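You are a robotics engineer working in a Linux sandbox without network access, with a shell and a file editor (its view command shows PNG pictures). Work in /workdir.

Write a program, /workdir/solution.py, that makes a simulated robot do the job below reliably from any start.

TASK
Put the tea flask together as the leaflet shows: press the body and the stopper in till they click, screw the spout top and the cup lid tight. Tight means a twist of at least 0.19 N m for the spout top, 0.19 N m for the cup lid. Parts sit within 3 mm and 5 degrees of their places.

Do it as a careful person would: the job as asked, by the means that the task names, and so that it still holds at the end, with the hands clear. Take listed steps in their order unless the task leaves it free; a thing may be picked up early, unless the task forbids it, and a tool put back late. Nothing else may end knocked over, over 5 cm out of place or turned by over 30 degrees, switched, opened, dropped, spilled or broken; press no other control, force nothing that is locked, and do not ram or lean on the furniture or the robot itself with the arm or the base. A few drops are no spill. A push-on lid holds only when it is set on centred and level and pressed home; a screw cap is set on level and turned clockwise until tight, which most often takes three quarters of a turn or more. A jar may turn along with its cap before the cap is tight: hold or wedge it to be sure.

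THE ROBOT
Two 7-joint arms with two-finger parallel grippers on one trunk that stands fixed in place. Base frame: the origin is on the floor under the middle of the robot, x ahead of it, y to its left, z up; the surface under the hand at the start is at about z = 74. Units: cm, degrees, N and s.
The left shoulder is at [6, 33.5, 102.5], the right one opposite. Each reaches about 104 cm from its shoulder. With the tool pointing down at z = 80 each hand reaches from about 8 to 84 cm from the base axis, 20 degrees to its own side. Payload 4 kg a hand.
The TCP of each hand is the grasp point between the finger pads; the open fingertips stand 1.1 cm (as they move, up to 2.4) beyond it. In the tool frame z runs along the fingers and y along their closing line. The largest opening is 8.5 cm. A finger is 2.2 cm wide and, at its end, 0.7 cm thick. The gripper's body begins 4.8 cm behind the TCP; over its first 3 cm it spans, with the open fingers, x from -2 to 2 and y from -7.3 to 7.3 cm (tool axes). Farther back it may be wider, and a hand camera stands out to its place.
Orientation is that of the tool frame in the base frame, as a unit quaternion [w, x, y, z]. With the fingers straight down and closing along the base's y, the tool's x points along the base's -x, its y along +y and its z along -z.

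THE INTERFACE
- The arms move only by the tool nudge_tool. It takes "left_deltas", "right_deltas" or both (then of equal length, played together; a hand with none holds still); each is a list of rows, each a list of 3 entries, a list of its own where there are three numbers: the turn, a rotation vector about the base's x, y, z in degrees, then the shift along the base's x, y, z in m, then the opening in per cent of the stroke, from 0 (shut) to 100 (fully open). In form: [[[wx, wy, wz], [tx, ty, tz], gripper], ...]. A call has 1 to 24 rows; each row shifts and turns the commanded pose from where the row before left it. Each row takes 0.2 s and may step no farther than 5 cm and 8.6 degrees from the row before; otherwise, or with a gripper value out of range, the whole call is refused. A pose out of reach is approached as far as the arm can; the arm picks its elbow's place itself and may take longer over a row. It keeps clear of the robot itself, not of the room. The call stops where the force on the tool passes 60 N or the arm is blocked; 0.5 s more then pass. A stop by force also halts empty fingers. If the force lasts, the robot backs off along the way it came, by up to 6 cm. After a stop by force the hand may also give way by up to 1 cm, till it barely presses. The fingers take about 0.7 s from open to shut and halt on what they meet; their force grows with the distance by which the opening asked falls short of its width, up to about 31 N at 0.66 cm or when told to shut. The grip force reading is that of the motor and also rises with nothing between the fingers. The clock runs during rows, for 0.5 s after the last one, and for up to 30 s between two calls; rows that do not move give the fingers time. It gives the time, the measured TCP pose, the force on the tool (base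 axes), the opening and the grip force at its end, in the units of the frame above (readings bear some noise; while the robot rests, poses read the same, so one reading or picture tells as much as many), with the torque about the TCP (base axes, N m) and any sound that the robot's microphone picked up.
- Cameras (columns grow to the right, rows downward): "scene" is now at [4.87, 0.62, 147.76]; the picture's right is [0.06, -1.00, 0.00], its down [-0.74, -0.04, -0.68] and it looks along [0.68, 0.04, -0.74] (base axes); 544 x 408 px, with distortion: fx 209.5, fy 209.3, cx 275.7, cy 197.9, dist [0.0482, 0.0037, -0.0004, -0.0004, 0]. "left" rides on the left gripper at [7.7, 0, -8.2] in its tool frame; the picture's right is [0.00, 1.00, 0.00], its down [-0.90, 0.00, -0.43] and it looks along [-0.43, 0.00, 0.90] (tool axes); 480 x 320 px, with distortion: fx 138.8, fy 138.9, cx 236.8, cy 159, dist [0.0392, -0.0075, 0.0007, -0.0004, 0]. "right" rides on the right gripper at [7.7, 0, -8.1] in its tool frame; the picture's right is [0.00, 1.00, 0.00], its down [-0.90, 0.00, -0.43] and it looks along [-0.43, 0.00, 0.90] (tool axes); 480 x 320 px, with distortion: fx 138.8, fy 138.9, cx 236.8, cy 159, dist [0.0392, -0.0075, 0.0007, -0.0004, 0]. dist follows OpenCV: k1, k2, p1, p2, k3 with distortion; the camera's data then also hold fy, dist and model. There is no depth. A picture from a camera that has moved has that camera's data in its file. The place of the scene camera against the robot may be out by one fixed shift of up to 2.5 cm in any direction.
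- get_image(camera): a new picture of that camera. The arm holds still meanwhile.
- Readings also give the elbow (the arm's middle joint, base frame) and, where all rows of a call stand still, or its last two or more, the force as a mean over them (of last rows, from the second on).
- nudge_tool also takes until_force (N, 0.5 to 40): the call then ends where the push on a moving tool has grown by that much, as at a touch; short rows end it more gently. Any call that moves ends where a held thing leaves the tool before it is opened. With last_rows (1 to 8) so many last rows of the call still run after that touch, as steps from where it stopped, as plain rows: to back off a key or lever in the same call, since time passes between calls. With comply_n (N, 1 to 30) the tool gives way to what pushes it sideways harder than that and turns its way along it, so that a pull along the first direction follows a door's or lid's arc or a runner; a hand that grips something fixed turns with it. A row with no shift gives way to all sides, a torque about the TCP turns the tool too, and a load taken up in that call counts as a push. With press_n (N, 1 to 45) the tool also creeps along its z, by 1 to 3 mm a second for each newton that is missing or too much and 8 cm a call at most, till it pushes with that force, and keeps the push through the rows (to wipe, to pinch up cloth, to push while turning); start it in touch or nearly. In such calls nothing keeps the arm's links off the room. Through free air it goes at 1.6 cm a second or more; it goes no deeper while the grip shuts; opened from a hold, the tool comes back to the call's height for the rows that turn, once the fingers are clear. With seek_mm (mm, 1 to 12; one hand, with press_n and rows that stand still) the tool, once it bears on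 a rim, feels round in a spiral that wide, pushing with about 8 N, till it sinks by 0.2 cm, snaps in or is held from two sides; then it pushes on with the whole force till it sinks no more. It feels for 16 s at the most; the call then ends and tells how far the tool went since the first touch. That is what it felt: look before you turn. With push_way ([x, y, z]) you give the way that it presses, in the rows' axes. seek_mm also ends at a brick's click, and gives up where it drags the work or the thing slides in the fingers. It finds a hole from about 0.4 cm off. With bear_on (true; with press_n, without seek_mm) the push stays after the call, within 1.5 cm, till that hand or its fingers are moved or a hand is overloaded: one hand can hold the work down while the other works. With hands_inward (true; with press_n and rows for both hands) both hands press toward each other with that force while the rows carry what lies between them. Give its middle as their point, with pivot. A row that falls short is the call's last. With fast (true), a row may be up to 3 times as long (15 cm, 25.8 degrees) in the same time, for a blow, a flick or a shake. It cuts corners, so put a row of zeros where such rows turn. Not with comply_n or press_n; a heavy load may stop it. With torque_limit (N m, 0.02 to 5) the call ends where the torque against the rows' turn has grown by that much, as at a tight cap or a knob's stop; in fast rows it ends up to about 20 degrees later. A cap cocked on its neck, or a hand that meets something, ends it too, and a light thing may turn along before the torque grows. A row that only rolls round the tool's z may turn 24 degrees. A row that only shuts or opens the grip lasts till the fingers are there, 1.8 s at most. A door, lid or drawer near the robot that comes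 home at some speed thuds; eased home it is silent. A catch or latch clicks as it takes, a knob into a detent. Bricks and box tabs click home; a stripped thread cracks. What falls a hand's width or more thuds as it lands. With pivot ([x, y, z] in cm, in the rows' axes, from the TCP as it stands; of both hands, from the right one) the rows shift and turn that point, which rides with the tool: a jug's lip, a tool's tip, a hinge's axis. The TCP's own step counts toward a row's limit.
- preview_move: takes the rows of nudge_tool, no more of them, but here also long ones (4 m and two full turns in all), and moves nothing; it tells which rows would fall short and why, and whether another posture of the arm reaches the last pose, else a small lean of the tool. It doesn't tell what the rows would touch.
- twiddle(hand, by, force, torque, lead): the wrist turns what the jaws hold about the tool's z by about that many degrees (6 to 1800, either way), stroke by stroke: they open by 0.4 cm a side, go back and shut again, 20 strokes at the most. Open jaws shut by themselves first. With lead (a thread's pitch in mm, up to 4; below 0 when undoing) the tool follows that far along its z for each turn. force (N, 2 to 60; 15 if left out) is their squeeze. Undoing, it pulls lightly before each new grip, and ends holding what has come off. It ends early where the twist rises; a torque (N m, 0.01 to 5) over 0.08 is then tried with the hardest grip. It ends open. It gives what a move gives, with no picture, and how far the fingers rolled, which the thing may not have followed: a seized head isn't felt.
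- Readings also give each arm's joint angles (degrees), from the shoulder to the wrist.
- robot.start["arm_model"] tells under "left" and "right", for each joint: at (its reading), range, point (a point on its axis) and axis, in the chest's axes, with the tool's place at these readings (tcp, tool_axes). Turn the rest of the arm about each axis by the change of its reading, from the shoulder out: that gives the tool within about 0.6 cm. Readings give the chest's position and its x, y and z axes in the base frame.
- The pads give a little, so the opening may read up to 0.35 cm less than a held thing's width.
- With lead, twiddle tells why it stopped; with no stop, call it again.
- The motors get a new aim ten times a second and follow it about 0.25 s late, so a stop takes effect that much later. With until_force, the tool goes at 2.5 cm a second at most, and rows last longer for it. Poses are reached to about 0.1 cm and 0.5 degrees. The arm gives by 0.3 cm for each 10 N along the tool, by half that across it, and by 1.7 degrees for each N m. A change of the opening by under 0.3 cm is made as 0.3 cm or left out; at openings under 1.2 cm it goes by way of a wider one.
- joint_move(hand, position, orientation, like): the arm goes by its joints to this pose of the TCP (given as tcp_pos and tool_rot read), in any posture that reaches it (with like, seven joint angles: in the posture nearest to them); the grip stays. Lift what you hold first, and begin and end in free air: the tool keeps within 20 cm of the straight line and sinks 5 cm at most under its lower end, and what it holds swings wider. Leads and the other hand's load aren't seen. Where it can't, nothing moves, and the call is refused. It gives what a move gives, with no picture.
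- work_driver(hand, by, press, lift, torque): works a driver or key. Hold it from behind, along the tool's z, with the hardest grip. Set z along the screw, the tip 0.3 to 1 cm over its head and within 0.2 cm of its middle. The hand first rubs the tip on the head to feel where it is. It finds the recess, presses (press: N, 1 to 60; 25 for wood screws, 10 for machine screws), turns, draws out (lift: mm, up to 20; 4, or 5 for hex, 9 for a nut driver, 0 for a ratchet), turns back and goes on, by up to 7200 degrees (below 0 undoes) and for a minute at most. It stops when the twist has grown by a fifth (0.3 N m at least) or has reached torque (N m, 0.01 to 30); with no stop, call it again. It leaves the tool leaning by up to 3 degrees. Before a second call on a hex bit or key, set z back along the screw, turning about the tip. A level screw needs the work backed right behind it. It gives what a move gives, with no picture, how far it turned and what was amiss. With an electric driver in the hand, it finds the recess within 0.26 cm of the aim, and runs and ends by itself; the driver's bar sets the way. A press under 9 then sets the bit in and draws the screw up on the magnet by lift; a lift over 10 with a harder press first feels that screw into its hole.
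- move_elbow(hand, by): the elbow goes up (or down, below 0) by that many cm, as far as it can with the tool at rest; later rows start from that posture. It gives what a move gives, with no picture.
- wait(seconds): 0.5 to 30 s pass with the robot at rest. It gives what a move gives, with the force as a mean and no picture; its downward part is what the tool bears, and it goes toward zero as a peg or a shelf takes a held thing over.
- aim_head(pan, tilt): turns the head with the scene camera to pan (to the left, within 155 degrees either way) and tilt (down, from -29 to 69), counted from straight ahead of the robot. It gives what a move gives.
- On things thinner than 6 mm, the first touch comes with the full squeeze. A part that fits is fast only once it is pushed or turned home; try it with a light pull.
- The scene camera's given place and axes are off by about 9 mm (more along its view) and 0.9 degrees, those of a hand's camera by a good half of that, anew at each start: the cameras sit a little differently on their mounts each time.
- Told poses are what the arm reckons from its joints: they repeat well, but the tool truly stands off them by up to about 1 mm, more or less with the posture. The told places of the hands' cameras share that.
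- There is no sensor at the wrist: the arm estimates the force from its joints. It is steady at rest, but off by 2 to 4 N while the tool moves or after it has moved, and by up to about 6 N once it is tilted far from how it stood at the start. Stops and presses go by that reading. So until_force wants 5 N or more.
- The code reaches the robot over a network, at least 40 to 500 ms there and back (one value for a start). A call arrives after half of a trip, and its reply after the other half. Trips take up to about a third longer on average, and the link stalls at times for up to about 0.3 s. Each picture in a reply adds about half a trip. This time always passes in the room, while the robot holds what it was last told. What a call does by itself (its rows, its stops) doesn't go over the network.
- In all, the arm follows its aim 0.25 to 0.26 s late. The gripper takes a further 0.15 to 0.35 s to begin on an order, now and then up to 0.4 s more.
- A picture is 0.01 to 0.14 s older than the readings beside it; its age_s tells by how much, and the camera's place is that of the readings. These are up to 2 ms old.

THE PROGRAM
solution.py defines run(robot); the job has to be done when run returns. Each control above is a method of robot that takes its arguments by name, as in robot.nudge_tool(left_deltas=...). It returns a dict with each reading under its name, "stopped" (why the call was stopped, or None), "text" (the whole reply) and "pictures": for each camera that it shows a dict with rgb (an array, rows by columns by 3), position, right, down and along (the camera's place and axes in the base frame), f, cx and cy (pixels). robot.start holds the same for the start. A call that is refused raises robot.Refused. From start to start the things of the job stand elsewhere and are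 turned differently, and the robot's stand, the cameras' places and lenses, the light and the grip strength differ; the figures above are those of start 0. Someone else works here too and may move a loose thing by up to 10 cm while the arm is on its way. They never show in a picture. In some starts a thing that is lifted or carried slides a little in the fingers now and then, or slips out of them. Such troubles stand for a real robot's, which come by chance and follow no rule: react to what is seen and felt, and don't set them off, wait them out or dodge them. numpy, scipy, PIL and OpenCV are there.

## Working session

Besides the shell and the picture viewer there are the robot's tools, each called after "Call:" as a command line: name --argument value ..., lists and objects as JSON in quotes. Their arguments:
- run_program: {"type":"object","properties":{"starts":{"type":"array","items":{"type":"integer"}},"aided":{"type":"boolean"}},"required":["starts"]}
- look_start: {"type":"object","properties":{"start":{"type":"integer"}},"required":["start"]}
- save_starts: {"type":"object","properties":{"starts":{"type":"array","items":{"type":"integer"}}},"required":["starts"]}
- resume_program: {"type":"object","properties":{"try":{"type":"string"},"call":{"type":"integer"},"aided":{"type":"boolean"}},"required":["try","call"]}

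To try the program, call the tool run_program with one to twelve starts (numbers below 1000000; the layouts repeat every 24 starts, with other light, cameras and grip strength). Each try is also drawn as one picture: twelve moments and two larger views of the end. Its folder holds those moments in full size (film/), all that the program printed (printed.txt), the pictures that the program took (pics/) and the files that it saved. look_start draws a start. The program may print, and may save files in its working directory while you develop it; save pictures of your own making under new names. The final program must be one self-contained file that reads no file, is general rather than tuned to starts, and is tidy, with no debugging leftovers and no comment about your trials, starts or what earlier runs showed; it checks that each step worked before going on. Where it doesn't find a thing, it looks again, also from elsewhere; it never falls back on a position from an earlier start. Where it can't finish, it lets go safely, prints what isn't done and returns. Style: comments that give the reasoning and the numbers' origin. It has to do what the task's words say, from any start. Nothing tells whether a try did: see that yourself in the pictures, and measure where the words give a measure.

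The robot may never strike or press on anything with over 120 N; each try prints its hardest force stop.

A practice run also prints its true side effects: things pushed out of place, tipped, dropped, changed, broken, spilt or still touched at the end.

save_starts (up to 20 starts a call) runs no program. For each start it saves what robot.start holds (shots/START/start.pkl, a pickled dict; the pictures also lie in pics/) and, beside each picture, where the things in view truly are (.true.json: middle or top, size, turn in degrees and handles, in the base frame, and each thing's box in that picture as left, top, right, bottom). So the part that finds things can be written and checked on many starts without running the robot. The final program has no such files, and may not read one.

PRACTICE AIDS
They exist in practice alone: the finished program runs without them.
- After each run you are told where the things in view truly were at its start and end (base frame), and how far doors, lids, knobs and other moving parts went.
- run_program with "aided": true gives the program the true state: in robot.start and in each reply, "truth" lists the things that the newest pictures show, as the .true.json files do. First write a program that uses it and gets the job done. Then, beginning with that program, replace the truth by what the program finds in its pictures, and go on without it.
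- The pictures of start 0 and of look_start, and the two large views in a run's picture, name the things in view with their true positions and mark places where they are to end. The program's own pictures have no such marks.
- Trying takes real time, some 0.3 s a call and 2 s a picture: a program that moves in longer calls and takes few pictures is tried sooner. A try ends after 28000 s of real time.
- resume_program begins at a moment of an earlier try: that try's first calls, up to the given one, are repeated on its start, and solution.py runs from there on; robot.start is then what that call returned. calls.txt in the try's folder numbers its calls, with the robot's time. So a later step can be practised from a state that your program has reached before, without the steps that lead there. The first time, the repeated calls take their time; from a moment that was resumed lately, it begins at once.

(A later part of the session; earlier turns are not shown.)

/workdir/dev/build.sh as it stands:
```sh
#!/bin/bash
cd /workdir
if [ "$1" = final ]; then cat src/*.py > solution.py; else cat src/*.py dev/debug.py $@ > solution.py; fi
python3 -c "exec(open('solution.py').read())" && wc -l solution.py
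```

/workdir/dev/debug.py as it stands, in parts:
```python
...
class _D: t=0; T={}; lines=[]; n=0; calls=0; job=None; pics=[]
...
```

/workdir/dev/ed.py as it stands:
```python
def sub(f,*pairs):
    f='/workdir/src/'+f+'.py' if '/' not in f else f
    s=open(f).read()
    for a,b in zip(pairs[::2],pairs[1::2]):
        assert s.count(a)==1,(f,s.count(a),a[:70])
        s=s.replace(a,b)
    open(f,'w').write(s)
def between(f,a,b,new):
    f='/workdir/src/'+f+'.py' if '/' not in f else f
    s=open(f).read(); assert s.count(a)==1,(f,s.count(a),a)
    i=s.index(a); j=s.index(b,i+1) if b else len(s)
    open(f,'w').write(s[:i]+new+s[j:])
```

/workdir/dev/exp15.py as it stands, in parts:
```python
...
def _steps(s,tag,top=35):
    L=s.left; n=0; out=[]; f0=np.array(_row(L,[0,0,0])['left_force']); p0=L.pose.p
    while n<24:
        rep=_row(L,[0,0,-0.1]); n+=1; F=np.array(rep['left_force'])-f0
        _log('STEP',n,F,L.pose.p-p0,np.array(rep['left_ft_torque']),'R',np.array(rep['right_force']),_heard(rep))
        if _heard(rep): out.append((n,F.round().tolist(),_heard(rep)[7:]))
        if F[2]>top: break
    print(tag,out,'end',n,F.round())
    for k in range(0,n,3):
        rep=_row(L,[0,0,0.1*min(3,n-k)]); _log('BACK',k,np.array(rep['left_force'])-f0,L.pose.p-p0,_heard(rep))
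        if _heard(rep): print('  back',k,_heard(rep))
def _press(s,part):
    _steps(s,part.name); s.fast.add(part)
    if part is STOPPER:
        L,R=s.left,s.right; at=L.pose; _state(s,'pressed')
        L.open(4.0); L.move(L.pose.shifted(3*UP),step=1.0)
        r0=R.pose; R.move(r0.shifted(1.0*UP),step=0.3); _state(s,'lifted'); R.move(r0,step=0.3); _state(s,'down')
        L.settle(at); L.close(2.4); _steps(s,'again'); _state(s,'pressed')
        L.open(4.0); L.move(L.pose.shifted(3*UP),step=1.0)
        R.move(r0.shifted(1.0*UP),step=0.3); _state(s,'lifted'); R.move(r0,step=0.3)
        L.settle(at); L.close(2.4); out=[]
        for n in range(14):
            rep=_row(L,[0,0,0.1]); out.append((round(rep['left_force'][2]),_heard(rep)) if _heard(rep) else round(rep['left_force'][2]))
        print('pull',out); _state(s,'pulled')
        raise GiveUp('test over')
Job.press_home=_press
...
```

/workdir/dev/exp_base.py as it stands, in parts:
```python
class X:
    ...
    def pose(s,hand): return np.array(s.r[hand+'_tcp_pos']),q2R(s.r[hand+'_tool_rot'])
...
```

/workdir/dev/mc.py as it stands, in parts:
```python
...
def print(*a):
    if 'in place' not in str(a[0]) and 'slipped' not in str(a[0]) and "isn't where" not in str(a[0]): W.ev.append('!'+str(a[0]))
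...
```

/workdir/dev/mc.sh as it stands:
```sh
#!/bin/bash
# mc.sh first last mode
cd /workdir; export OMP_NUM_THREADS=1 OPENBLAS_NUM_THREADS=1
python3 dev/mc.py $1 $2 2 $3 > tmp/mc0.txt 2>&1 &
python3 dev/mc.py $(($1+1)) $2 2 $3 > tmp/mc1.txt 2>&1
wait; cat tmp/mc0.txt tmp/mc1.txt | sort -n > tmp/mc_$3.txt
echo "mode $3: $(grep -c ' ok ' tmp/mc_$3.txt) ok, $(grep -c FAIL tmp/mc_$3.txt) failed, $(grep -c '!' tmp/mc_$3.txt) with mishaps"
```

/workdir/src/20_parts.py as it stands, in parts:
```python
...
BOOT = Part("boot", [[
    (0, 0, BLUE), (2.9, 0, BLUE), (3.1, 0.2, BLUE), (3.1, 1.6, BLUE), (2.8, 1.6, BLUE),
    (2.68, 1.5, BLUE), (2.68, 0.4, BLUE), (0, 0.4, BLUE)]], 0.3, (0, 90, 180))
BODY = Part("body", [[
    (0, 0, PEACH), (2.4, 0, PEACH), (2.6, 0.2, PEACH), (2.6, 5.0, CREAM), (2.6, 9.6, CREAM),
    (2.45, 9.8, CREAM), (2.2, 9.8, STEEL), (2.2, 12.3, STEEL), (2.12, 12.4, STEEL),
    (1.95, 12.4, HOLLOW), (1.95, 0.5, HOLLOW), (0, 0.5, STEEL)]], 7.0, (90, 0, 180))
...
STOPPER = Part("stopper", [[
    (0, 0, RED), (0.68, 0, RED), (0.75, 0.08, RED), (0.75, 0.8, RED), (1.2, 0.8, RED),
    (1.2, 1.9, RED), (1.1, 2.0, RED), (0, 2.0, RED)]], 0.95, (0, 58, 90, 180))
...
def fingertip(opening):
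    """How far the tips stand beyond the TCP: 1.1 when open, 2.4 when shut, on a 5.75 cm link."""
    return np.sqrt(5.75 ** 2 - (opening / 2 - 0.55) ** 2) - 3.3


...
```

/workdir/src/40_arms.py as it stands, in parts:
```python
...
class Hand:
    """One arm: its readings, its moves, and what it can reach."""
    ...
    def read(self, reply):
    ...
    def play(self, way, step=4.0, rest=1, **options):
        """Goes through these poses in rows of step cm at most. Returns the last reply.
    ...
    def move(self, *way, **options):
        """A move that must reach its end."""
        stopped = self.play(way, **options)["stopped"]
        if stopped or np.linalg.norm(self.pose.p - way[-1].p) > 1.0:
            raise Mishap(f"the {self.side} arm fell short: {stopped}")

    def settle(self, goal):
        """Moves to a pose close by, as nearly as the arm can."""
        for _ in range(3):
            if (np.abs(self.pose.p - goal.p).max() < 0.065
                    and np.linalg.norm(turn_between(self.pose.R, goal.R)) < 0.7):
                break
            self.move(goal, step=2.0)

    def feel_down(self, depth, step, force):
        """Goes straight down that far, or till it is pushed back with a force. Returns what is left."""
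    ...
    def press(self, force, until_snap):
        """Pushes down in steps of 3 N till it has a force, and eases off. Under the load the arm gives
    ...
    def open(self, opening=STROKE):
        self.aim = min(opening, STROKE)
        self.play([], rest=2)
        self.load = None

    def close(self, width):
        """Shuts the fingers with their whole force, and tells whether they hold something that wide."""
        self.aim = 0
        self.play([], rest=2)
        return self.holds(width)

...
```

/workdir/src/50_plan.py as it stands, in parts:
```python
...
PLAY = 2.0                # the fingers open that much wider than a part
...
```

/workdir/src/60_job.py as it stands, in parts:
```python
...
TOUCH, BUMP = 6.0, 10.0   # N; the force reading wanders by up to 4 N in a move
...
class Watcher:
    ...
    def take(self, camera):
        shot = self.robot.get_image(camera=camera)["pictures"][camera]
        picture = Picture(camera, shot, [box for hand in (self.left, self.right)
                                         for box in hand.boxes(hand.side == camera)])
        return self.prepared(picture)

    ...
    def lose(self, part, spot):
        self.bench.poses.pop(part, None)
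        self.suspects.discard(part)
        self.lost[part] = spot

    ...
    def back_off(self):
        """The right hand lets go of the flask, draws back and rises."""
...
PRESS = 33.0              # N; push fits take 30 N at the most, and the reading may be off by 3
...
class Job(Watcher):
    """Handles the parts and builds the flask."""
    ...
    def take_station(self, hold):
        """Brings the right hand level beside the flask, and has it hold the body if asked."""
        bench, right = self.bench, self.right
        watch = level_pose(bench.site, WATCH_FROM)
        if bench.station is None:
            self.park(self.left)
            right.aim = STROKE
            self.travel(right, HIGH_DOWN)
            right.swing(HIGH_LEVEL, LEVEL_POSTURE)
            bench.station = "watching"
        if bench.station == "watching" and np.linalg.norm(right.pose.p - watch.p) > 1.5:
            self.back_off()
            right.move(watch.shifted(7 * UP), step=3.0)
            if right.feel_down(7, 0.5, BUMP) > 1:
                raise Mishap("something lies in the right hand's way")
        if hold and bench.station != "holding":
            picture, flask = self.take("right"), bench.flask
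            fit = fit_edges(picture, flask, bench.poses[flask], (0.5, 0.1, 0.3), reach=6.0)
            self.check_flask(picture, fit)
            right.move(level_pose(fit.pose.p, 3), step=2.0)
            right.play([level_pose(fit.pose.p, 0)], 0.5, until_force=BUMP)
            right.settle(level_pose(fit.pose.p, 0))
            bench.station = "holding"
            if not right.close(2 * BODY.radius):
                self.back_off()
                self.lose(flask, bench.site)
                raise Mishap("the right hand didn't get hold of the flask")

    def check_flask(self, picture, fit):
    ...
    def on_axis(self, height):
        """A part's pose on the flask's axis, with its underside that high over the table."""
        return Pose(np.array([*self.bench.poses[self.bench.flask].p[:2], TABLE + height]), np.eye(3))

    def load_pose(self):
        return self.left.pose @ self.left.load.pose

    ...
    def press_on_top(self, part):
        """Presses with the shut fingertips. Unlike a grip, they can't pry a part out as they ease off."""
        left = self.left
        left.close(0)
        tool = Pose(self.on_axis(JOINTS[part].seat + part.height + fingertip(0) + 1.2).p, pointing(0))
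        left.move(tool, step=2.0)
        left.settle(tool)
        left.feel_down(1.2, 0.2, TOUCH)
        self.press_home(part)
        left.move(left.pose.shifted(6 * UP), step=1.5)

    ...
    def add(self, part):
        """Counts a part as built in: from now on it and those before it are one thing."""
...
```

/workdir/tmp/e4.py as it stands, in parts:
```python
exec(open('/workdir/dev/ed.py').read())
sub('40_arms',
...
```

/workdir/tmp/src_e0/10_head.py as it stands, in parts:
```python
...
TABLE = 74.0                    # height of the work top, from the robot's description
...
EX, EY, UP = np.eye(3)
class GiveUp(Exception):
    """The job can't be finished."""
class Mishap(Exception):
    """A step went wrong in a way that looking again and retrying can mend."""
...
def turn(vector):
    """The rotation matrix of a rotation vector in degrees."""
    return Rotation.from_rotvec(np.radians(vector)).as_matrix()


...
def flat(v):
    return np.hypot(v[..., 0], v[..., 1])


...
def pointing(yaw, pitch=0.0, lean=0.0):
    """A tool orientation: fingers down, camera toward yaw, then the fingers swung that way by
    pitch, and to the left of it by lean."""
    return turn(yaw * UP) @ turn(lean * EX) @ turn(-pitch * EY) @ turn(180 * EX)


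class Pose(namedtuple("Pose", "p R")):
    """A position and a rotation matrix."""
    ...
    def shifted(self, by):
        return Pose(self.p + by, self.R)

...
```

Call:
run_program --starts '[43,37,4100,4101]' --aided true

```text
start 43: the program ran to its end; ended at 1052 s after 423 calls; force stops 0; side effects: none; picture: runs/045_start43/film.png
truly, at the start (base frame, cm): flask boot middle [52.7, 16.7, 74.8], turned 58.0 degrees; cork sleeve middle [66.2, 2.0, 76.4], turned 69.0 degrees; carry ring middle [54.2, 7.2, 74.4], turned 175.0 degrees; tea basket middle [55.9, -6.0, 77.0], turned 113.0 degrees; strainer lid middle [47.2, -12.8, 75.0], turned -28.0 degrees; flask body middle [70.4, 18.7, 76.6], turned 55.0 degrees; spout top middle [84.0, 21.8, 76.8], turned 63.0 degrees; stopper middle [62.6, -17.6, 75.0], turned -30.0 degrees; cup lid middle [65.3, -10.5, 76.4], turned 10.0 degrees
truly, at the end (base frame, cm): flask boot middle [42.9, -4.7, 74.8], turned 19.0 degrees; cork sleeve middle [42.9, -4.7, 78.0], turned 85.0 degrees; carry ring middle [41.4, -4.6, 84.6], turned 179.0 degrees; flask body middle [42.9, -4.7, 80.6], turned -102.0 degrees; spout top middle [42.9, -4.7, 87.9], turned 88.0 degrees; stopper middle [42.9, -4.7, 90.9], turned -102.0 degrees; cup lid middle [42.9, -4.7, 90.3], turned 56.0 degrees
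425   press 7 ["[2.7, 1.5, 18.2]: snap']"] top [2.7, 1.5, 18.2] end [0.6, 0.5, -0.6] [ 0.02  0.03 -0.22]
535 the tea basket isn't where it was
836   press 8 ["[-2.2, 1.1, 24.4]: snap']"] top [-2.2, 1.1, 24.4] end [-0.1, 0.1, 4.5] [-0.04 -0.02 -0.12]
838   pressed [(74.8, 0), (80.6, 0), (90.9, 0)]
864   press 12 [] top [-2.3, 3.7, 34.0] end [0.4, 2.2, 0.8] [ 0.01 -0.17 -0.14]
866   again [(74.8, 0), (80.6, 0), (90.9, 0)]
1004   press 12 [] top [-0.5, 2.3, 34.3] end [1.5, 0.8, 2.7] [ 0.01 -0.04  0.  ]
1006   pressed [(74.8, 0), (80.6, 0), (90.9, 0)]
1036   press 12 [] top [-2.3, 3.2, 33.2] end [0.5, 1.6, 1.0] [ 0.02 -0.03 -0.15]
1038   again [(74.8, 0), (80.6, 0), (90.9, 0)]
1051 the flask is together
cpu 63 pics 98 calls 423

start 37: the program ran to its end; ended at 959 s after 439 calls; force stops 0; side effects: none; picture: runs/045_start37/film.png
truly, at the start (base frame, cm): flask boot middle [59.6, -11.3, 74.8], turned 121.0 degrees; cork sleeve middle [56.5, 2.3, 76.4], turned -115.0 degrees; carry ring middle [46.8, 15.5, 74.4], turned -161.0 degrees; tea basket middle [42.5, 1.9, 77.0], turned -71.0 degrees; strainer lid middle [72.2, 7.7, 75.0], turned -78.0 degrees; flask body middle [71.3, 29.4, 76.6], turned -9.0 degrees; spout top middle [64.7, 19.4, 76.8], turned 160.0 degrees; stopper middle [62.2, -36.0, 75.0], turned -180.0 degrees; cup lid middle [71.1, -22.7, 76.4], turned -171.0 degrees
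truly, at the end (base frame, cm): flask boot middle [42.1, -6.1, 74.8], turned 105.0 degrees; cork sleeve middle [42.0, -6.1, 78.0], turned -81.0 degrees; carry ring middle [40.6, -5.8, 84.6], turned 165.0 degrees; flask body middle [42.1, -6.1, 80.6], turned -148.0 degrees; spout top middle [42.0, -6.1, 87.9], turned 169.0 degrees; stopper middle [42.0, -6.1, 90.9], turned -108.0 degrees; cup lid middle [42.0, -6.1, 90.3], turned -126.0 degrees
237 the fingers met something on the way to the boot
443   press 6 ["[-0.7, 1.8, 19.3]: snap']"] top [-0.7, 1.8, 19.3] end [1.3, 1.4, 3.4] [ 0.03 -0.09 -0.12]
769   press 7 ["[-3.9, 1.2, 24.2]: snap']"] top [-3.9, 1.2, 24.2] end [-1.8, 1.5, 5.0] [-0.02 -0.07 -0.13]
771   pressed [(74.8, 0), (80.6, 0), (90.9, 0)]
792   press 11 [] top [-2.5, 3.9, 33.8] end [-1.5, 1.4, 4.1] [ 0.01 -0.04 -0.02]
794   again [(74.8, 0), (80.6, 0), (90.9, 0)]
921   press 11 [] top [-5.0, 1.2, 35.5] end [0.2, 0.1, 3.1] [ 0.01 -0.07  0.01]
923   pressed [(74.8, 0), (80.6, 0), (90.9, 0)]
945   press 11 [] top [-2.7, 2.2, 33.8] end [-0.7, 0.7, 3.1] [0.01 0.01 0.  ]
947   again [(74.8, 0), (80.6, 0), (90.9, 0)]
959 the flask is together
cpu 63 pics 99 calls 439

start 4100: the program ran to its end; ended at 871 s after 408 calls; force stops 0; side effects: none; picture: runs/045_start4100/film.png
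truly, at the start (base frame, cm): flask boot middle [60.3, -8.7, 74.8], turned 91.0 degrees; cork sleeve middle [68.8, 14.3, 76.4], turned 28.0 degrees; carry ring middle [56.3, 24.5, 74.4], turned -5.0 degrees; tea basket middle [52.4, -22.0, 77.0], turned 159.0 degrees; strainer lid middle [40.9, 2.8, 75.0], turned 129.0 degrees; flask body middle [70.3, 31.4, 76.6], turned -85.0 degrees; spout top middle [56.4, -0.3, 76.8], turned -77.0 degrees; stopper middle [59.8, -27.8, 75.0], turned -63.0 degrees; cup lid middle [73.9, -8.6, 76.4], turned -48.0 degrees
truly, at the end (base frame, cm): flask boot middle [43.1, -4.9, 74.8], turned 43.0 degrees; cork sleeve middle [43.1, -4.9, 78.0], turned 44.0 degrees; carry ring middle [44.5, -4.6, 84.6], turned 12.0 degrees; flask body middle [43.0, -4.9, 80.6], turned -101.0 degrees; spout top middle [43.0, -4.9, 87.9], turned -64.0 degrees; stopper middle [43.0, -4.9, 90.9], turned -58.0 degrees; cup lid middle [43.0, -4.9, 90.3], turned -4.0 degrees
358   press 7 ["[-1.3, -0.6, 18.4]: snap']"] top [-1.3, -0.6, 18.4] end [-1.2, -0.2, 1.3] [-0.03  0.03 -0.17]
668   press 9 ["[-2.6, 3.0, 24.4]: pop']", "[-3.0, 1.4, 26.8]: snap']"] top [-3.0, 1.4, 26.8] end [-1.3, 0.2, 4.4] [ 0.03  0.05 -0.14]
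684   press 11 [] top [-3.6, 1.7, 33.4] end [-2.4, 0.7, 4.1] [-0.03 -0.05  0.  ]
686   pressed [(74.8, 0), (80.6, 0), (90.9, 0)]
707   press 12 [] top [-4.3, 2.3, 34.5] end [-2.2, 0.5, 0.8] [ 0.1  -0.12 -0.09]
709   again [(74.8, 0), (80.6, 0), (90.9, 0)]
834   press 12 [] top [-3.7, 3.5, 36.1] end [-0.8, 2.0, 3.6] [ 0.01 -0.03 -0.13]
835   pressed [(74.8, 0), (80.6, 0), (90.9, 0)]
857   press 11 [] top [-2.4, 1.4, 33.2] end [0.1, 0.4, 4.2] [-0.01 -0.06 -0.05]
858   again [(74.8, 0), (80.6, 0), (90.9, 0)]
871 the flask is together
cpu 53 pics 88 calls 408

start 4101: the program ran to its end; ended at 928 s after 412 calls; force stops 0; side effects: none; picture: runs/045_start4101/film.png
truly, at the start (base frame, cm): flask boot middle [61.7, -16.6, 74.8], turned 167.0 degrees; cork sleeve middle [49.6, -2.4, 76.4], turned -106.0 degrees; carry ring middle [57.3, 26.3, 74.4], turned 104.0 degrees; tea basket middle [70.0, -18.3, 77.0], turned -68.0 degrees; strainer lid middle [62.1, -29.3, 75.0], turned 99.0 degrees; flask body middle [63.8, 4.6, 76.6], turned 156.0 degrees; spout top middle [34.3, -19.5, 76.8], turned -177.0 degrees; stopper middle [49.7, -20.5, 75.0], turned 82.0 degrees; cup lid middle [61.7, -6.9, 76.4], turned 114.0 degrees
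truly, at the end (base frame, cm): flask boot middle [43.0, -4.9, 74.8], turned 139.0 degrees; cork sleeve middle [43.0, -5.0, 78.0], turned -75.0 degrees; carry ring middle [41.6, -4.5, 84.6], turned 160.0 degrees; flask body middle [43.0, -4.9, 80.6], turned -35.0 degrees; spout top middle [43.0, -4.9, 87.9], turned -83.0 degrees; stopper middle [43.0, -4.9, 90.9], turned 68.0 degrees; cup lid middle [43.0, -4.9, 90.3], turned 149.0 degrees
398   press 7 ["[0.1, 1.2, 17.9]: snap']"] top [0.1, 1.2, 17.9] end [1.5, 0.2, 0.5] [-0.02 -0.08 -0.22]
731   press 9 ["[-1.2, 1.1, 26.7]: snap']"] top [-1.2, 1.1, 26.7] end [0.7, 0.2, 2.2] [-0.01 -0.02 -0.13]
733   pressed [(74.8, 0), (80.6, 0), (90.9, 0)]
756   press 12 [] top [-2.3, 1.9, 33.6] end [1.7, 0.5, 1.6] [ 0.01 -0.01 -0.1 ]
758   again [(74.8, 0), (80.6, 0), (90.9, 0)]
884   press 12 [] top [-2.8, 0.5, 34.6] end [0.7, 1.3, 0.8] [ 0.07 -0.15 -0.02]
886   pressed [(74.8, 0), (80.6, 0), (90.9, 0)]
913   press 12 [] top [-4.0, -0.3, 33.9] end [-0.1, -0.6, -0.2] [ 0.01 -0.02 -0.02]
915   again [(74.8, 0), (80.6, 0), (90.9, 0)]
928 the flask is together
cpu 56 pics 89 calls 412
```

```bash
cd /workdir; cat > dev/exp17.py <<'EOF'


# test: pops the boot off on purpose by a slanted press; lifts to see whether it holds, before and after an upright press
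_pr=Hand.press
def _press(s,force,until_snap):
    n=len(_D.lines); p=s.pose.p; _pr(s,force,until_snap); out=[]
    for k,l in enumerate(_D.lines[n:]):
        F=l.split(' F ')[1].split(' w ')[0]
        if 'heard' in l: out.append(str(round(eval(F)[2]))+l.split('heard')[1][1:-2])
    _X.append(f'press{out}')
Hand.press=_press
_X=[]
def _state(s,tag):
    s.take('right'); T=_D.T
    _X.append(tag+str([(T[p]['centre'][2],T[p]['tilt']) for p in (BOOT,BODY)]).replace(' ',''))
def _lift(s):
    L=s.left; n=len(_D.lines); p=L.pose; L.move(p.shifted(0.7*UP),step=0.2,rest=4); _state(s,'LIFT'); L.move(p.shifted(0.3*UP),step=0.2); L.feel_down(0.4,0.1,TOUCH)
    _X.extend(l.split('heard')[1] for l in _D.lines[n:] if 'heard' in l)
def _say(): print(' '.join(_X)); _X.clear()
_ph=Job.press_home
def _home(s,part):
    L=s.left; _X.clear(); _state(s,'placed'); _lift(s); _ph(s,part); _state(s,'in'); _lift(s); _say(); up=L.pose
    for tilt in (1.0,2.0,3.0,-2.0):
        R=turn(tilt*EY); foot=np.array([*s.load_pose().p[:2],TABLE]); up=L.pose
        L.move(Pose(foot+R@(up.p-foot)+0.05*abs(tilt)*UP,R@up.R),step=0.2); _X.append(f'tilt {tilt}')
        L.press(PRESS,False); _state(s,''); L.move(up.shifted(0.0*UP),step=0.2); _state(s,'up'); _lift(s)
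        L.press(PRESS,False); _state(s,''); _lift(s); _say()
    L.open(); L.move(L.pose.shifted(8*UP),step=1)
    raise GiveUp('test over')
Job.press_home=_home
Job.let_go=lambda s:None
EOF
dev/build.sh dev/exp17.py; awk '$1>648 && $1<672' runs/045_start4100/log.txt | grep nudge | cut -c1-125 | sed 's/  */ /g; s/q \[.*//'
```

```text
2178 solution.py
 648.8 c295 . nudge l 3 [43.16, -4.94, 94.86] F [-1.6, 0.1, -0.5] w 3.84 
 650.4 c296 . nudge l 5 [43.14, -4.95, 101.85] F [-0.2, -0.4, -0.2] w 3.84 
 652.0 c297 . nudge l 2 [43.15, -4.96, 101.85] F [-0.1, -0.4, -0.2] w 0.0 
 653.6 c298 . nudge l 5 [43.2, -5.0, 95.58] F [-0.1, 0.4, 1.7] w 0.0 
 655.6 c299 . nudge l 7 {'until_force': 6.0} [43.22, -5.01, 94.36] F [-0.7, 1.2, 3.3] w 0.0 
 656.8 c300 . nudge l 3 [43.22, -5.02, 94.35] F [-1.0, 1.6, 5.9] w 0.0 
 658.0 c301 . nudge l 3 [43.23, -5.03, 94.34] F [-1.6, 2.2, 9.1] w 0.0 
 659.2 c302 . nudge l 3 [43.25, -5.06, 94.34] F [-2.2, 2.7, 12.4] w 0.0 
 660.4 c303 . nudge l 3 [43.25, -5.03, 94.33] F [-2.7, 2.7, 15.0] w 0.0 
 661.6 c304 . nudge l 3 [43.27, -5.07, 94.32] F [-3.3, 3.6, 17.0] w 0.0 
 662.8 c305 . nudge l 3 [43.21, -5.03, 94.29] F [-1.5, 2.4, 19.5] w 0.0 
 664.0 c306 . nudge l 3 [43.21, -5.04, 94.29] F [-1.6, 2.9, 20.7] w 0.0 
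 665.2 c307 . nudge l 3 [43.26, -5.1, 94.25] F [-2.6, 3.0, 24.4] w 0.0 
 666.4 c308 . nudge l 3 [43.27, -5.02, 94.18] F [-3.0, 1.4, 26.8] w 0.0 
 668.4 c309 . nudge l 7 [43.25, -4.96, 94.22] F [-1.3, 0.2, 4.4] w 0.0 
 669.5 c310 . nudge l 3 [43.27, -4.98, 94.22] F [-1.8, 0.7, 5.6] w 0.0 
 670.7 c311 . nudge l 3 [43.25, -5.0, 94.2] F [-1.6, 1.0, 8.5] w 0.0 
 671.9 c312 . nudge l 3 [43.25, -4.98, 94.2] F [-1.7, 0.7, 11.5] w 0.0 
```

Call:
run_program --starts '[55,4100]' --aided true

```text
start 55: the program ran to its end; ended at 489 s after 291 calls; force stops 0; side effects: none; picture: runs/046_start55/film.png
truly, at the start (base frame, cm): flask boot middle [72.6, -19.4, 74.8], turned 106.0 degrees; cork sleeve middle [75.3, 31.8, 76.4], turned 22.0 degrees; carry ring middle [67.3, 19.3, 74.4], turned 112.0 degrees; tea basket middle [66.5, 9.1, 77.0], turned -74.0 degrees; strainer lid middle [55.8, 18.4, 75.0], turned 69.0 degrees; flask body middle [59.4, 33.7, 76.6], turned -83.0 degrees; spout top middle [55.9, 1.6, 76.8], turned -166.0 degrees; stopper middle [69.6, -11.9, 75.0], turned 131.0 degrees; cup lid middle [66.1, -4.5, 76.4], turned 133.0 degrees; leaflet middle [91.6, 11.3, 87.3], turned -89.0 degrees
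truly, at the end (base frame, cm): flask boot middle [43.1, -5.6, 74.8], turned 131.0 degrees; cork sleeve middle [75.3, 31.8, 76.4], turned 22.0 degrees; carry ring middle [67.3, 19.3, 74.4], turned 112.0 degrees; tea basket middle [66.5, 9.1, 77.0], turned -74.0 degrees; strainer lid middle [55.8, 18.4, 75.0], turned 69.0 degrees; flask body middle [43.1, -5.6, 80.6], turned -78.0 degrees; spout top middle [55.9, 1.6, 76.8], turned -166.0 degrees; stopper middle [47.9, 7.0, 75.0], turned 56.0 degrees; cup lid middle [45.0, 15.9, 76.4], turned 159.0 degrees
300 placed[(74.8,0),(80.7,0)] LIFT[(74.8,0),(81.4,0)] press['20 snap'] in[(74.8,0),(80.6,0)] LIFT[(75.3,0),(81.2,0)]
349 tilt 1.0 press[] [(74.8,0),(80.6,1)] up[(75.1,1),(80.9,1)] LIFT[(75.7,1),(81.5,1)] press[] [(74.8,1),(80.7,1)] LIFT[(75.6,1),(81.4,1)]
395 tilt 2.0 press[] [(74.9,2),(80.7,2)] up[(74.8,1),(80.6,1)] LIFT[(75.5,1),(81.3,1)] press[] [(74.8,1),(80.6,1)] LIFT[(75.4,1),(81.2,1)]
441 tilt 3.0 press[] [(74.9,2),(80.7,2)] up[(74.8,1),(80.6,1)] LIFT[(75.3,1),(81.1,1)] press[] [(74.8,0),(80.6,0)] LIFT[(75.5,1),(81.3,1)]
485 tilt -2.0 press[] [(74.8,1),(80.7,1)] up[(74.8,1),(80.6,1)] LIFT[(75.3,1),(81.2,1)] press[] [(74.8,0),(80.6,0)] LIFT[(75.3,1),(81.1,1)]
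489 stopped: test over; not done: body, cork sleeve, carry ring, tea basket, strainer lid, spout top, stopper, cup lid
cpu 36 pics 56 calls 291

start 4100: the program ran to its end; ended at 565 s after 322 calls; force stops 0; side effects: none; picture: runs/046_start4100/film.png
truly, at the start (base frame, cm): flask boot middle [60.3, -8.7, 74.8], turned 91.0 degrees; cork sleeve middle [68.8, 14.3, 76.4], turned 28.0 degrees; carry ring middle [56.3, 24.5, 74.4], turned -5.0 degrees; tea basket middle [52.4, -22.0, 77.0], turned 159.0 degrees; strainer lid middle [40.9, 2.8, 75.0], turned 129.0 degrees; flask body middle [70.3, 31.4, 76.6], turned -85.0 degrees; spout top middle [56.4, -0.3, 76.8], turned -77.0 degrees; stopper middle [59.8, -27.8, 75.0], turned -63.0 degrees; cup lid middle [73.9, -8.6, 76.4], turned -48.0 degrees
truly, at the end (base frame, cm): flask boot middle [43.2, -5.4, 74.8], turned 163.0 degrees; cork sleeve middle [68.8, 14.3, 76.4], turned 28.0 degrees; carry ring middle [56.3, 24.5, 74.4], turned -5.0 degrees; tea basket middle [46.5, 15.9, 77.0], turned -164.0 degrees; strainer lid middle [40.4, 5.6, 75.0], turned 131.0 degrees; flask body middle [43.2, -5.4, 80.6], turned -102.0 degrees; spout top middle [56.4, -0.3, 76.8], turned -77.0 degrees; stopper middle [49.5, 7.0, 75.0], turned -67.0 degrees; cup lid middle [57.0, 13.0, 76.4], turned -25.0 degrees
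368 placed[(74.8,0),(80.7,0)] LIFT[(74.8,0),(81.4,0)] press['20 snap'] in[(74.8,0),(80.6,0)] LIFT[(75.4,0),(81.2,0)]
422 tilt 1.0 press[] [(74.8,1),(80.6,1)] up[(75.4,0),(81.2,0)] LIFT[(76.1,0),(81.9,0)] press[] [(74.8,0),(80.6,0)] LIFT[(75.5,0),(81.3,0)]
468 tilt 2.0 press[] [(74.9,1),(80.7,1)] up[(74.8,0),(80.6,0)] LIFT[(75.3,1),(81.2,1)] press[] [(74.8,0),(80.6,0)] LIFT[(75.5,0),(81.3,0)]
514 tilt 3.0 press[] [(74.9,3),(80.7,3)] up[(74.8,0),(80.6,0)] LIFT[(75.4,0),(81.2,0)] press[] [(74.8,0),(80.6,0)] LIFT[(75.4,0),(81.2,0)]
561 tilt -2.0 press[] [(74.8,1),(80.7,1)] up[(74.8,1),(80.6,1)] LIFT[(75.4,0),(81.2,0)] press[] [(74.8,0),(80.6,0)] LIFT[(75.5,0),(81.3,0)]
565 stopped: test over; not done: body, cork sleeve, carry ring, tea basket, strainer lid, spout top, stopper, cup lid
cpu 36 pics 63 calls 322
```

```bash
cd /workdir; cat > dev/exp18.py <<'EOF'


# test: sideways push on the stopper till something pops; then what closes it again
_X=[]
def _say(): print(' '.join(_X)); _X.clear()
def _sounds(n):
    for l in _D.lines[n:]:
        if 'heard' in l: _X.append('<'+l.split(' F ')[1].split(' w ')[0].replace(' ','')+l.split('heard')[1][1:-2]+'>')
def _state(s,tag):
    s.take('right'); T=_D.T
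    _X.append(tag+str([(T[p]['centre'][2],T[p]['tilt']) for p in (BOOT,BODY,STOPPER)]).replace(' ',''))
def _lift(s):
    R=s.right; n=len(_D.lines); R.close(5.2); p=R.pose; R.move(p.shifted(0.6*UP),step=0.2,rest=4); _state(s,'LIFT'); R.move(p,step=0.2); R.open(6.4); _sounds(n)
def _F(s): return np.array(s.robot.wait(seconds=0.5)['left_force'])
def _do(s,side=None):
    L=s.left; n=len(_D.lines); L.close(0); tool=Pose(s.on_axis(17.9+fingertip(0)+1.2).p,pointing(0)); L.move(tool,step=2.0); L.settle(tool); f0=_F(s)
    L.feel_down(1.2,0.2,TOUCH); start=L.pose.p; led=np.zeros(3); seen=[]
    for k in range(20):
        f=_F(s)-f0; seen.append(f)
        if f[2]>32 or (side is not None and 'pop' in L.heard): break
        step=np.round([*(np.clip(0.05*f[:2],-.1,.1) if side is None else side*(k%2)),-0.2],1)
        L.play([L.pose.shifted(step)],rest=2); led+=step
    S=np.array(seen); _X.append(f'press{side} lat{flat(S).max():.1f} last{S[-2:].round(1).tolist()} led{led[:2].round(1)} d{(L.pose.p-start).round(2)}'.replace(', ',',')); _state(s,'loaded')
    L.play([L.pose.shifted(L.pose.p-start-led)],step=0.3); L.move(L.pose.shifted(3*UP),step=1.5); _sounds(n); L.heard.clear(); _state(s,'')
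def _on_top(s,part):
    _X.clear(); s.right.open(6.4); _do(s); _lift(s); _say()
    for side in (np.array([0.1,0]),np.array([0,-0.1])):
        _do(s,side); _say(); _do(s); _lift(s); _say(); _do(s); _lift(s); _say()
    raise GiveUp('test over')
Job.press_on_top=_on_top
Job.let_go=lambda s:None
EOF
dev/build.sh dev/exp18.py
```

```text
2178 solution.py
```

Call:
run_program --starts '[55,4100]' --aided true

```text
start 55: the program ran to its end; ended at 937 s after 554 calls; force stops 0; side effects: none; picture: runs/047_start55/film.png
truly, at the start (base frame, cm): flask boot middle [72.6, -19.4, 74.8], turned 106.0 degrees; cork sleeve middle [75.3, 31.8, 76.4], turned 22.0 degrees; carry ring middle [67.3, 19.3, 74.4], turned 112.0 degrees; tea basket middle [66.5, 9.1, 77.0], turned -74.0 degrees; strainer lid middle [55.8, 18.4, 75.0], turned 69.0 degrees; flask body middle [59.4, 33.7, 76.6], turned -83.0 degrees; spout top middle [55.9, 1.6, 76.8], turned -166.0 degrees; stopper middle [69.6, -11.9, 75.0], turned 131.0 degrees; cup lid middle [66.1, -4.5, 76.4], turned 133.0 degrees; leaflet middle [91.6, 11.3, 87.3], turned -89.0 degrees
truly, at the end (base frame, cm): flask boot middle [43.0, -6.4, 74.8], turned 112.0 degrees; cork sleeve middle [43.0, -6.4, 78.0], turned 22.0 degrees; carry ring middle [41.4, -6.1, 84.6], turned 169.0 degrees; strainer lid middle [42.9, -6.4, 88.1], turned 82.0 degrees; flask body middle [43.0, -6.4, 80.6], turned -78.0 degrees; spout top middle [43.0, -6.4, 87.8], turned -134.0 degrees; stopper middle [43.0, -6.4, 90.8], turned 130.0 degrees; cup lid middle [44.9, 15.9, 76.4], turned 159.0 degrees
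162 the stopper seems to have been moved
690 pressNone lat1.3 last[[-0.6,1.1,31.1],[-0.9,0.7,34.0]] led[-0.2  0.2] d[ 0.11 -0.23 -0.21] loaded[(74.8,0),(80.6,0),(90.8,0)] <[0.2,0.5,20.2] snap> [(74.8,0),(80.6,0),(90.9,0)] LIFT[(75.4,1),(81.2,1),(91.5,1)]
717 press[0.1 0. ] lat4.6 last[[-3.5,2.1,20.3],[-3.7,2.7,23.8]] led[0.4 0. ] d[ 0.49 -0.28 -0.19] loaded[(74.8,0),(80.6,1),(90.8,0)] <[-2.0,1.3,24.3] pop> <[-1.5,-2.5,1.6] snap> [(74.8,0),(80.6,0),(90.8,0)]
761 pressNone lat1.8 last[[-1.4,1.1,30.8],[-0.9,1.0,33.7]] led[-0.2  0.4] d[ 0.14 -0.05 -0.08] loaded[(74.8,0),(80.5,0),(90.8,1)] [(74.8,0),(80.6,0),(90.8,0)] LIFT[(75.2,0),(81.0,0),(91.3,0)]
805 pressNone lat1.7 last[[-0.7,1.0,30.7],[-0.9,1.4,33.4]] led[0.  0.4] d[ 0.3  -0.07 -0.06] loaded[(74.8,0),(80.5,0),(90.8,0)] [(74.8,0),(80.6,0),(90.8,0)] LIFT[(75.3,1),(81.1,1),(91.3,1)]
840 press[ 0.  -0.1] lat5.2 last[[-3.6,3.7,28.5],[-3.4,3.7,32.6]] led[ 0.  -0.5] d[ 0.29 -0.63 -0.11] loaded[(74.8,0),(80.6,0),(90.8,0)] [(74.8,0),(80.6,0),(90.8,0)]
883 pressNone lat1.8 last[[-1.0,0.9,29.7],[-1.4,1.2,33.0]] led[-0.3  0.1] d[ 0.11 -0.28 -0.13] loaded[(74.8,0),(80.5,0),(90.8,1)] [(74.8,0),(80.6,0),(90.8,0)] LIFT[(75.3,0),(81.1,0),(91.3,0)]
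937 pressNone lat1.9 last[[-1.6,1.0,31.7],[-0.7,0.7,35.2]] led[-0.3  0.4] d[ 0.1  -0.06 -0.79] loaded[(74.8,0),(80.5,0),(90.8,1)] [(74.8,0),(80.6,0),(90.8,0)] LIFT[(75.4,0),(81.1,0),(91.4,0)]
937 stopped: test over; not done: stopper, cup lid
cpu 62 pics 98 calls 554

start 4100: the program ran to its end; ended at 980 s after 559 calls; force stops 0; side effects: none; picture: runs/047_start4100/film.png
truly, at the start (base frame, cm): flask boot middle [60.3, -8.7, 74.8], turned 91.0 degrees; cork sleeve middle [68.8, 14.3, 76.4], turned 28.0 degrees; carry ring middle [56.3, 24.5, 74.4], turned -5.0 degrees; tea basket middle [52.4, -22.0, 77.0], turned 159.0 degrees; strainer lid middle [40.9, 2.8, 75.0], turned 129.0 degrees; flask body middle [70.3, 31.4, 76.6], turned -85.0 degrees; spout top middle [56.4, -0.3, 76.8], turned -77.0 degrees; stopper middle [59.8, -27.8, 75.0], turned -63.0 degrees; cup lid middle [73.9, -8.6, 76.4], turned -48.0 degrees
truly, at the end (base frame, cm): flask boot middle [43.0, -6.3, 74.8], turned 162.0 degrees; cork sleeve middle [43.0, -6.3, 78.0], turned 44.0 degrees; carry ring middle [44.4, -6.0, 84.6], turned 11.0 degrees; strainer lid middle [42.9, -6.4, 88.1], turned 169.0 degrees; flask body middle [43.0, -6.3, 80.6], turned -101.0 degrees; spout top middle [43.0, -6.3, 87.8], turned -64.0 degrees; stopper middle [43.0, -6.3, 90.8], turned -59.0 degrees; cup lid middle [57.0, 13.1, 76.4], turned -25.0 degrees
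725 pressNone lat2.0 last[[0.7,1.4,29.6],[-0.4,0.6,32.5]] led[0.  0.8] d[ 0.17  0.26 -0.18] loaded[(74.8,0),(80.6,0),(90.8,1)] <[-1.4,1.3,22.7] snap> [(74.8,0),(80.6,0),(90.9,0)] LIFT[(75.4,0),(81.2,0),(91.4,0)]
754 press[0.1 0. ] lat3.6 last[[-3.0,0.9,22.1],[-2.5,2.6,23.7]] led[0.4 0. ] d[ 0.47 -0.26 -0.1 ] loaded[(74.8,0),(80.6,0),(90.8,1)] <[-3.8,0.8,24.5] pop> <[-0.3,-0.9,0.0] snap> [(74.8,0),(80.6,0),(90.8,0)]
800 pressNone lat1.9 last[[-0.8,1.0,29.2],[-1.3,1.4,32.1]] led[0.2 0. ] d[ 0.37 -0.31 -0.14] loaded[(74.8,0),(80.5,0),(90.8,0)] [(74.8,0),(80.6,0),(90.8,0)] LIFT[(75.4,0),(81.1,0),(91.4,0)]
848 pressNone lat2.2 last[[-1.0,0.6,31.7],[-0.5,0.8,34.6]] led[0.1 0.4] d[ 0.32  0.02 -0.21] loaded[(74.8,0),(80.5,0),(90.8,0)] [(74.8,0),(80.6,0),(90.8,0)] LIFT[(75.3,1),(81.1,1),(91.4,1)]
886 press[ 0.  -0.1] lat4.7 last[[-2.3,3.4,29.9],[-2.1,4.2,33.4]] led[ 0.  -0.6] d[ 0.29 -0.72 -0.12] loaded[(74.8,1),(80.6,1),(90.8,1)] [(74.8,0),(80.6,0),(90.8,0)]
932 pressNone lat2.1 last[[-1.3,0.3,29.1],[-1.2,1.4,32.7]] led[-0.3  0.6] d[ 0.07  0.15 -0.19] loaded[(74.8,0),(80.5,0),(90.8,1)] [(74.8,0),(80.6,0),(90.8,0)] LIFT[(75.4,1),(81.2,1),(91.4,1)]
980 pressNone lat2.1 last[[-0.8,0.8,31.8],[-1.1,0.6,34.8]] led[0.1 0.1] d[ 0.44 -0.29 -0.23] loaded[(74.8,0),(80.5,0),(90.8,0)] [(74.8,0),(80.6,0),(90.8,0)] LIFT[(75.3,1),(81.1,1),(91.3,1)]
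980 stopped: test over; not done: stopper, cup lid
cpu 63 pics 99 calls 559
```

```bash
cd /workdir; cat > tmp/e5.py <<'EOF'
exec(open('/workdir/dev/ed.py').read())
sub('60_job',
'''            bench.station = "holding"
            if not right.close(2 * BODY.radius):
                self.back_off()
                self.lose(flask, bench.site)
                raise Mishap("the right hand didn't get hold of the flask")
''',
'''            bench.station = "holding"
        if hold and right.aim > 0 and not right.close(2 * BODY.radius):
            self.back_off()
            self.lose(bench.flask, bench.site)
            raise Mishap("the right hand didn't get hold of the flask")
''',
'''        """Presses with the shut fingertips. Unlike a grip, they can't pry a part out as they ease off."""
        left = self.left
        left.close(0)
''',
'''        """Presses with the shut fingertips, on a flask that is free to stand flat. A grip could pry
        the stopper out again, and a flask that leans under the load springs out of its boot."""
        left = self.left
        self.right.open(2 * BODY.radius + PLAY)
        left.close(0)
''')
EOF
python3 tmp/e5.py; awk 'length>110' src/*.py
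cat > dev/exp19.py <<'EOF'


# test: reports each press, and at the end lifts the flask to see that the boot holds
_pr=Hand.press
def _press(s,force,until_snap):
    n=len(_D.lines); p=s.pose.p; _pr(s,force,until_snap); out=[]; Fs=[]
    for l in _D.lines[n:]:
        F=eval(l.split(' F ')[1].split(' w ')[0]); Fs.append(F)
        if 'heard' in l: out.append(str(round(F[2]))+l.split('heard')[1][1:-2])
    Fs=np.array(Fs); print('  press',out,'top',Fs[-2].round(),'lat',flat(Fs-Fs[0]).max().round(1),(s.pose.p-p).round(2))
Hand.press=_press
_top=Job.press_on_top
def _on_top(s,part):
    _top(s,part)
    if part is STOPPER: s.right.heard.add('pop')
Job.press_on_top=_on_top
_fin=Job.finish
def _finish(s):
    R=s.right; R.close(5.2); p=R.pose; R.move(p.shifted(0.6*UP),step=0.2,rest=4); s.take('right')
    print('  lift',[_D.T[q]['centre'][2] for q in (BOOT,BODY,STOPPER)],'pops',sum(' pop' in l and 'heard' in l for l in _D.lines)); R.move(p,step=0.2); _fin(s)
Job.finish=_finish
EOF
dev/build.sh dev/exp19.py; dev/mc.sh 0 24 0
```

```text
2170 solution.py
mode 0: 24 ok, 0 failed, 0 with mishaps
```

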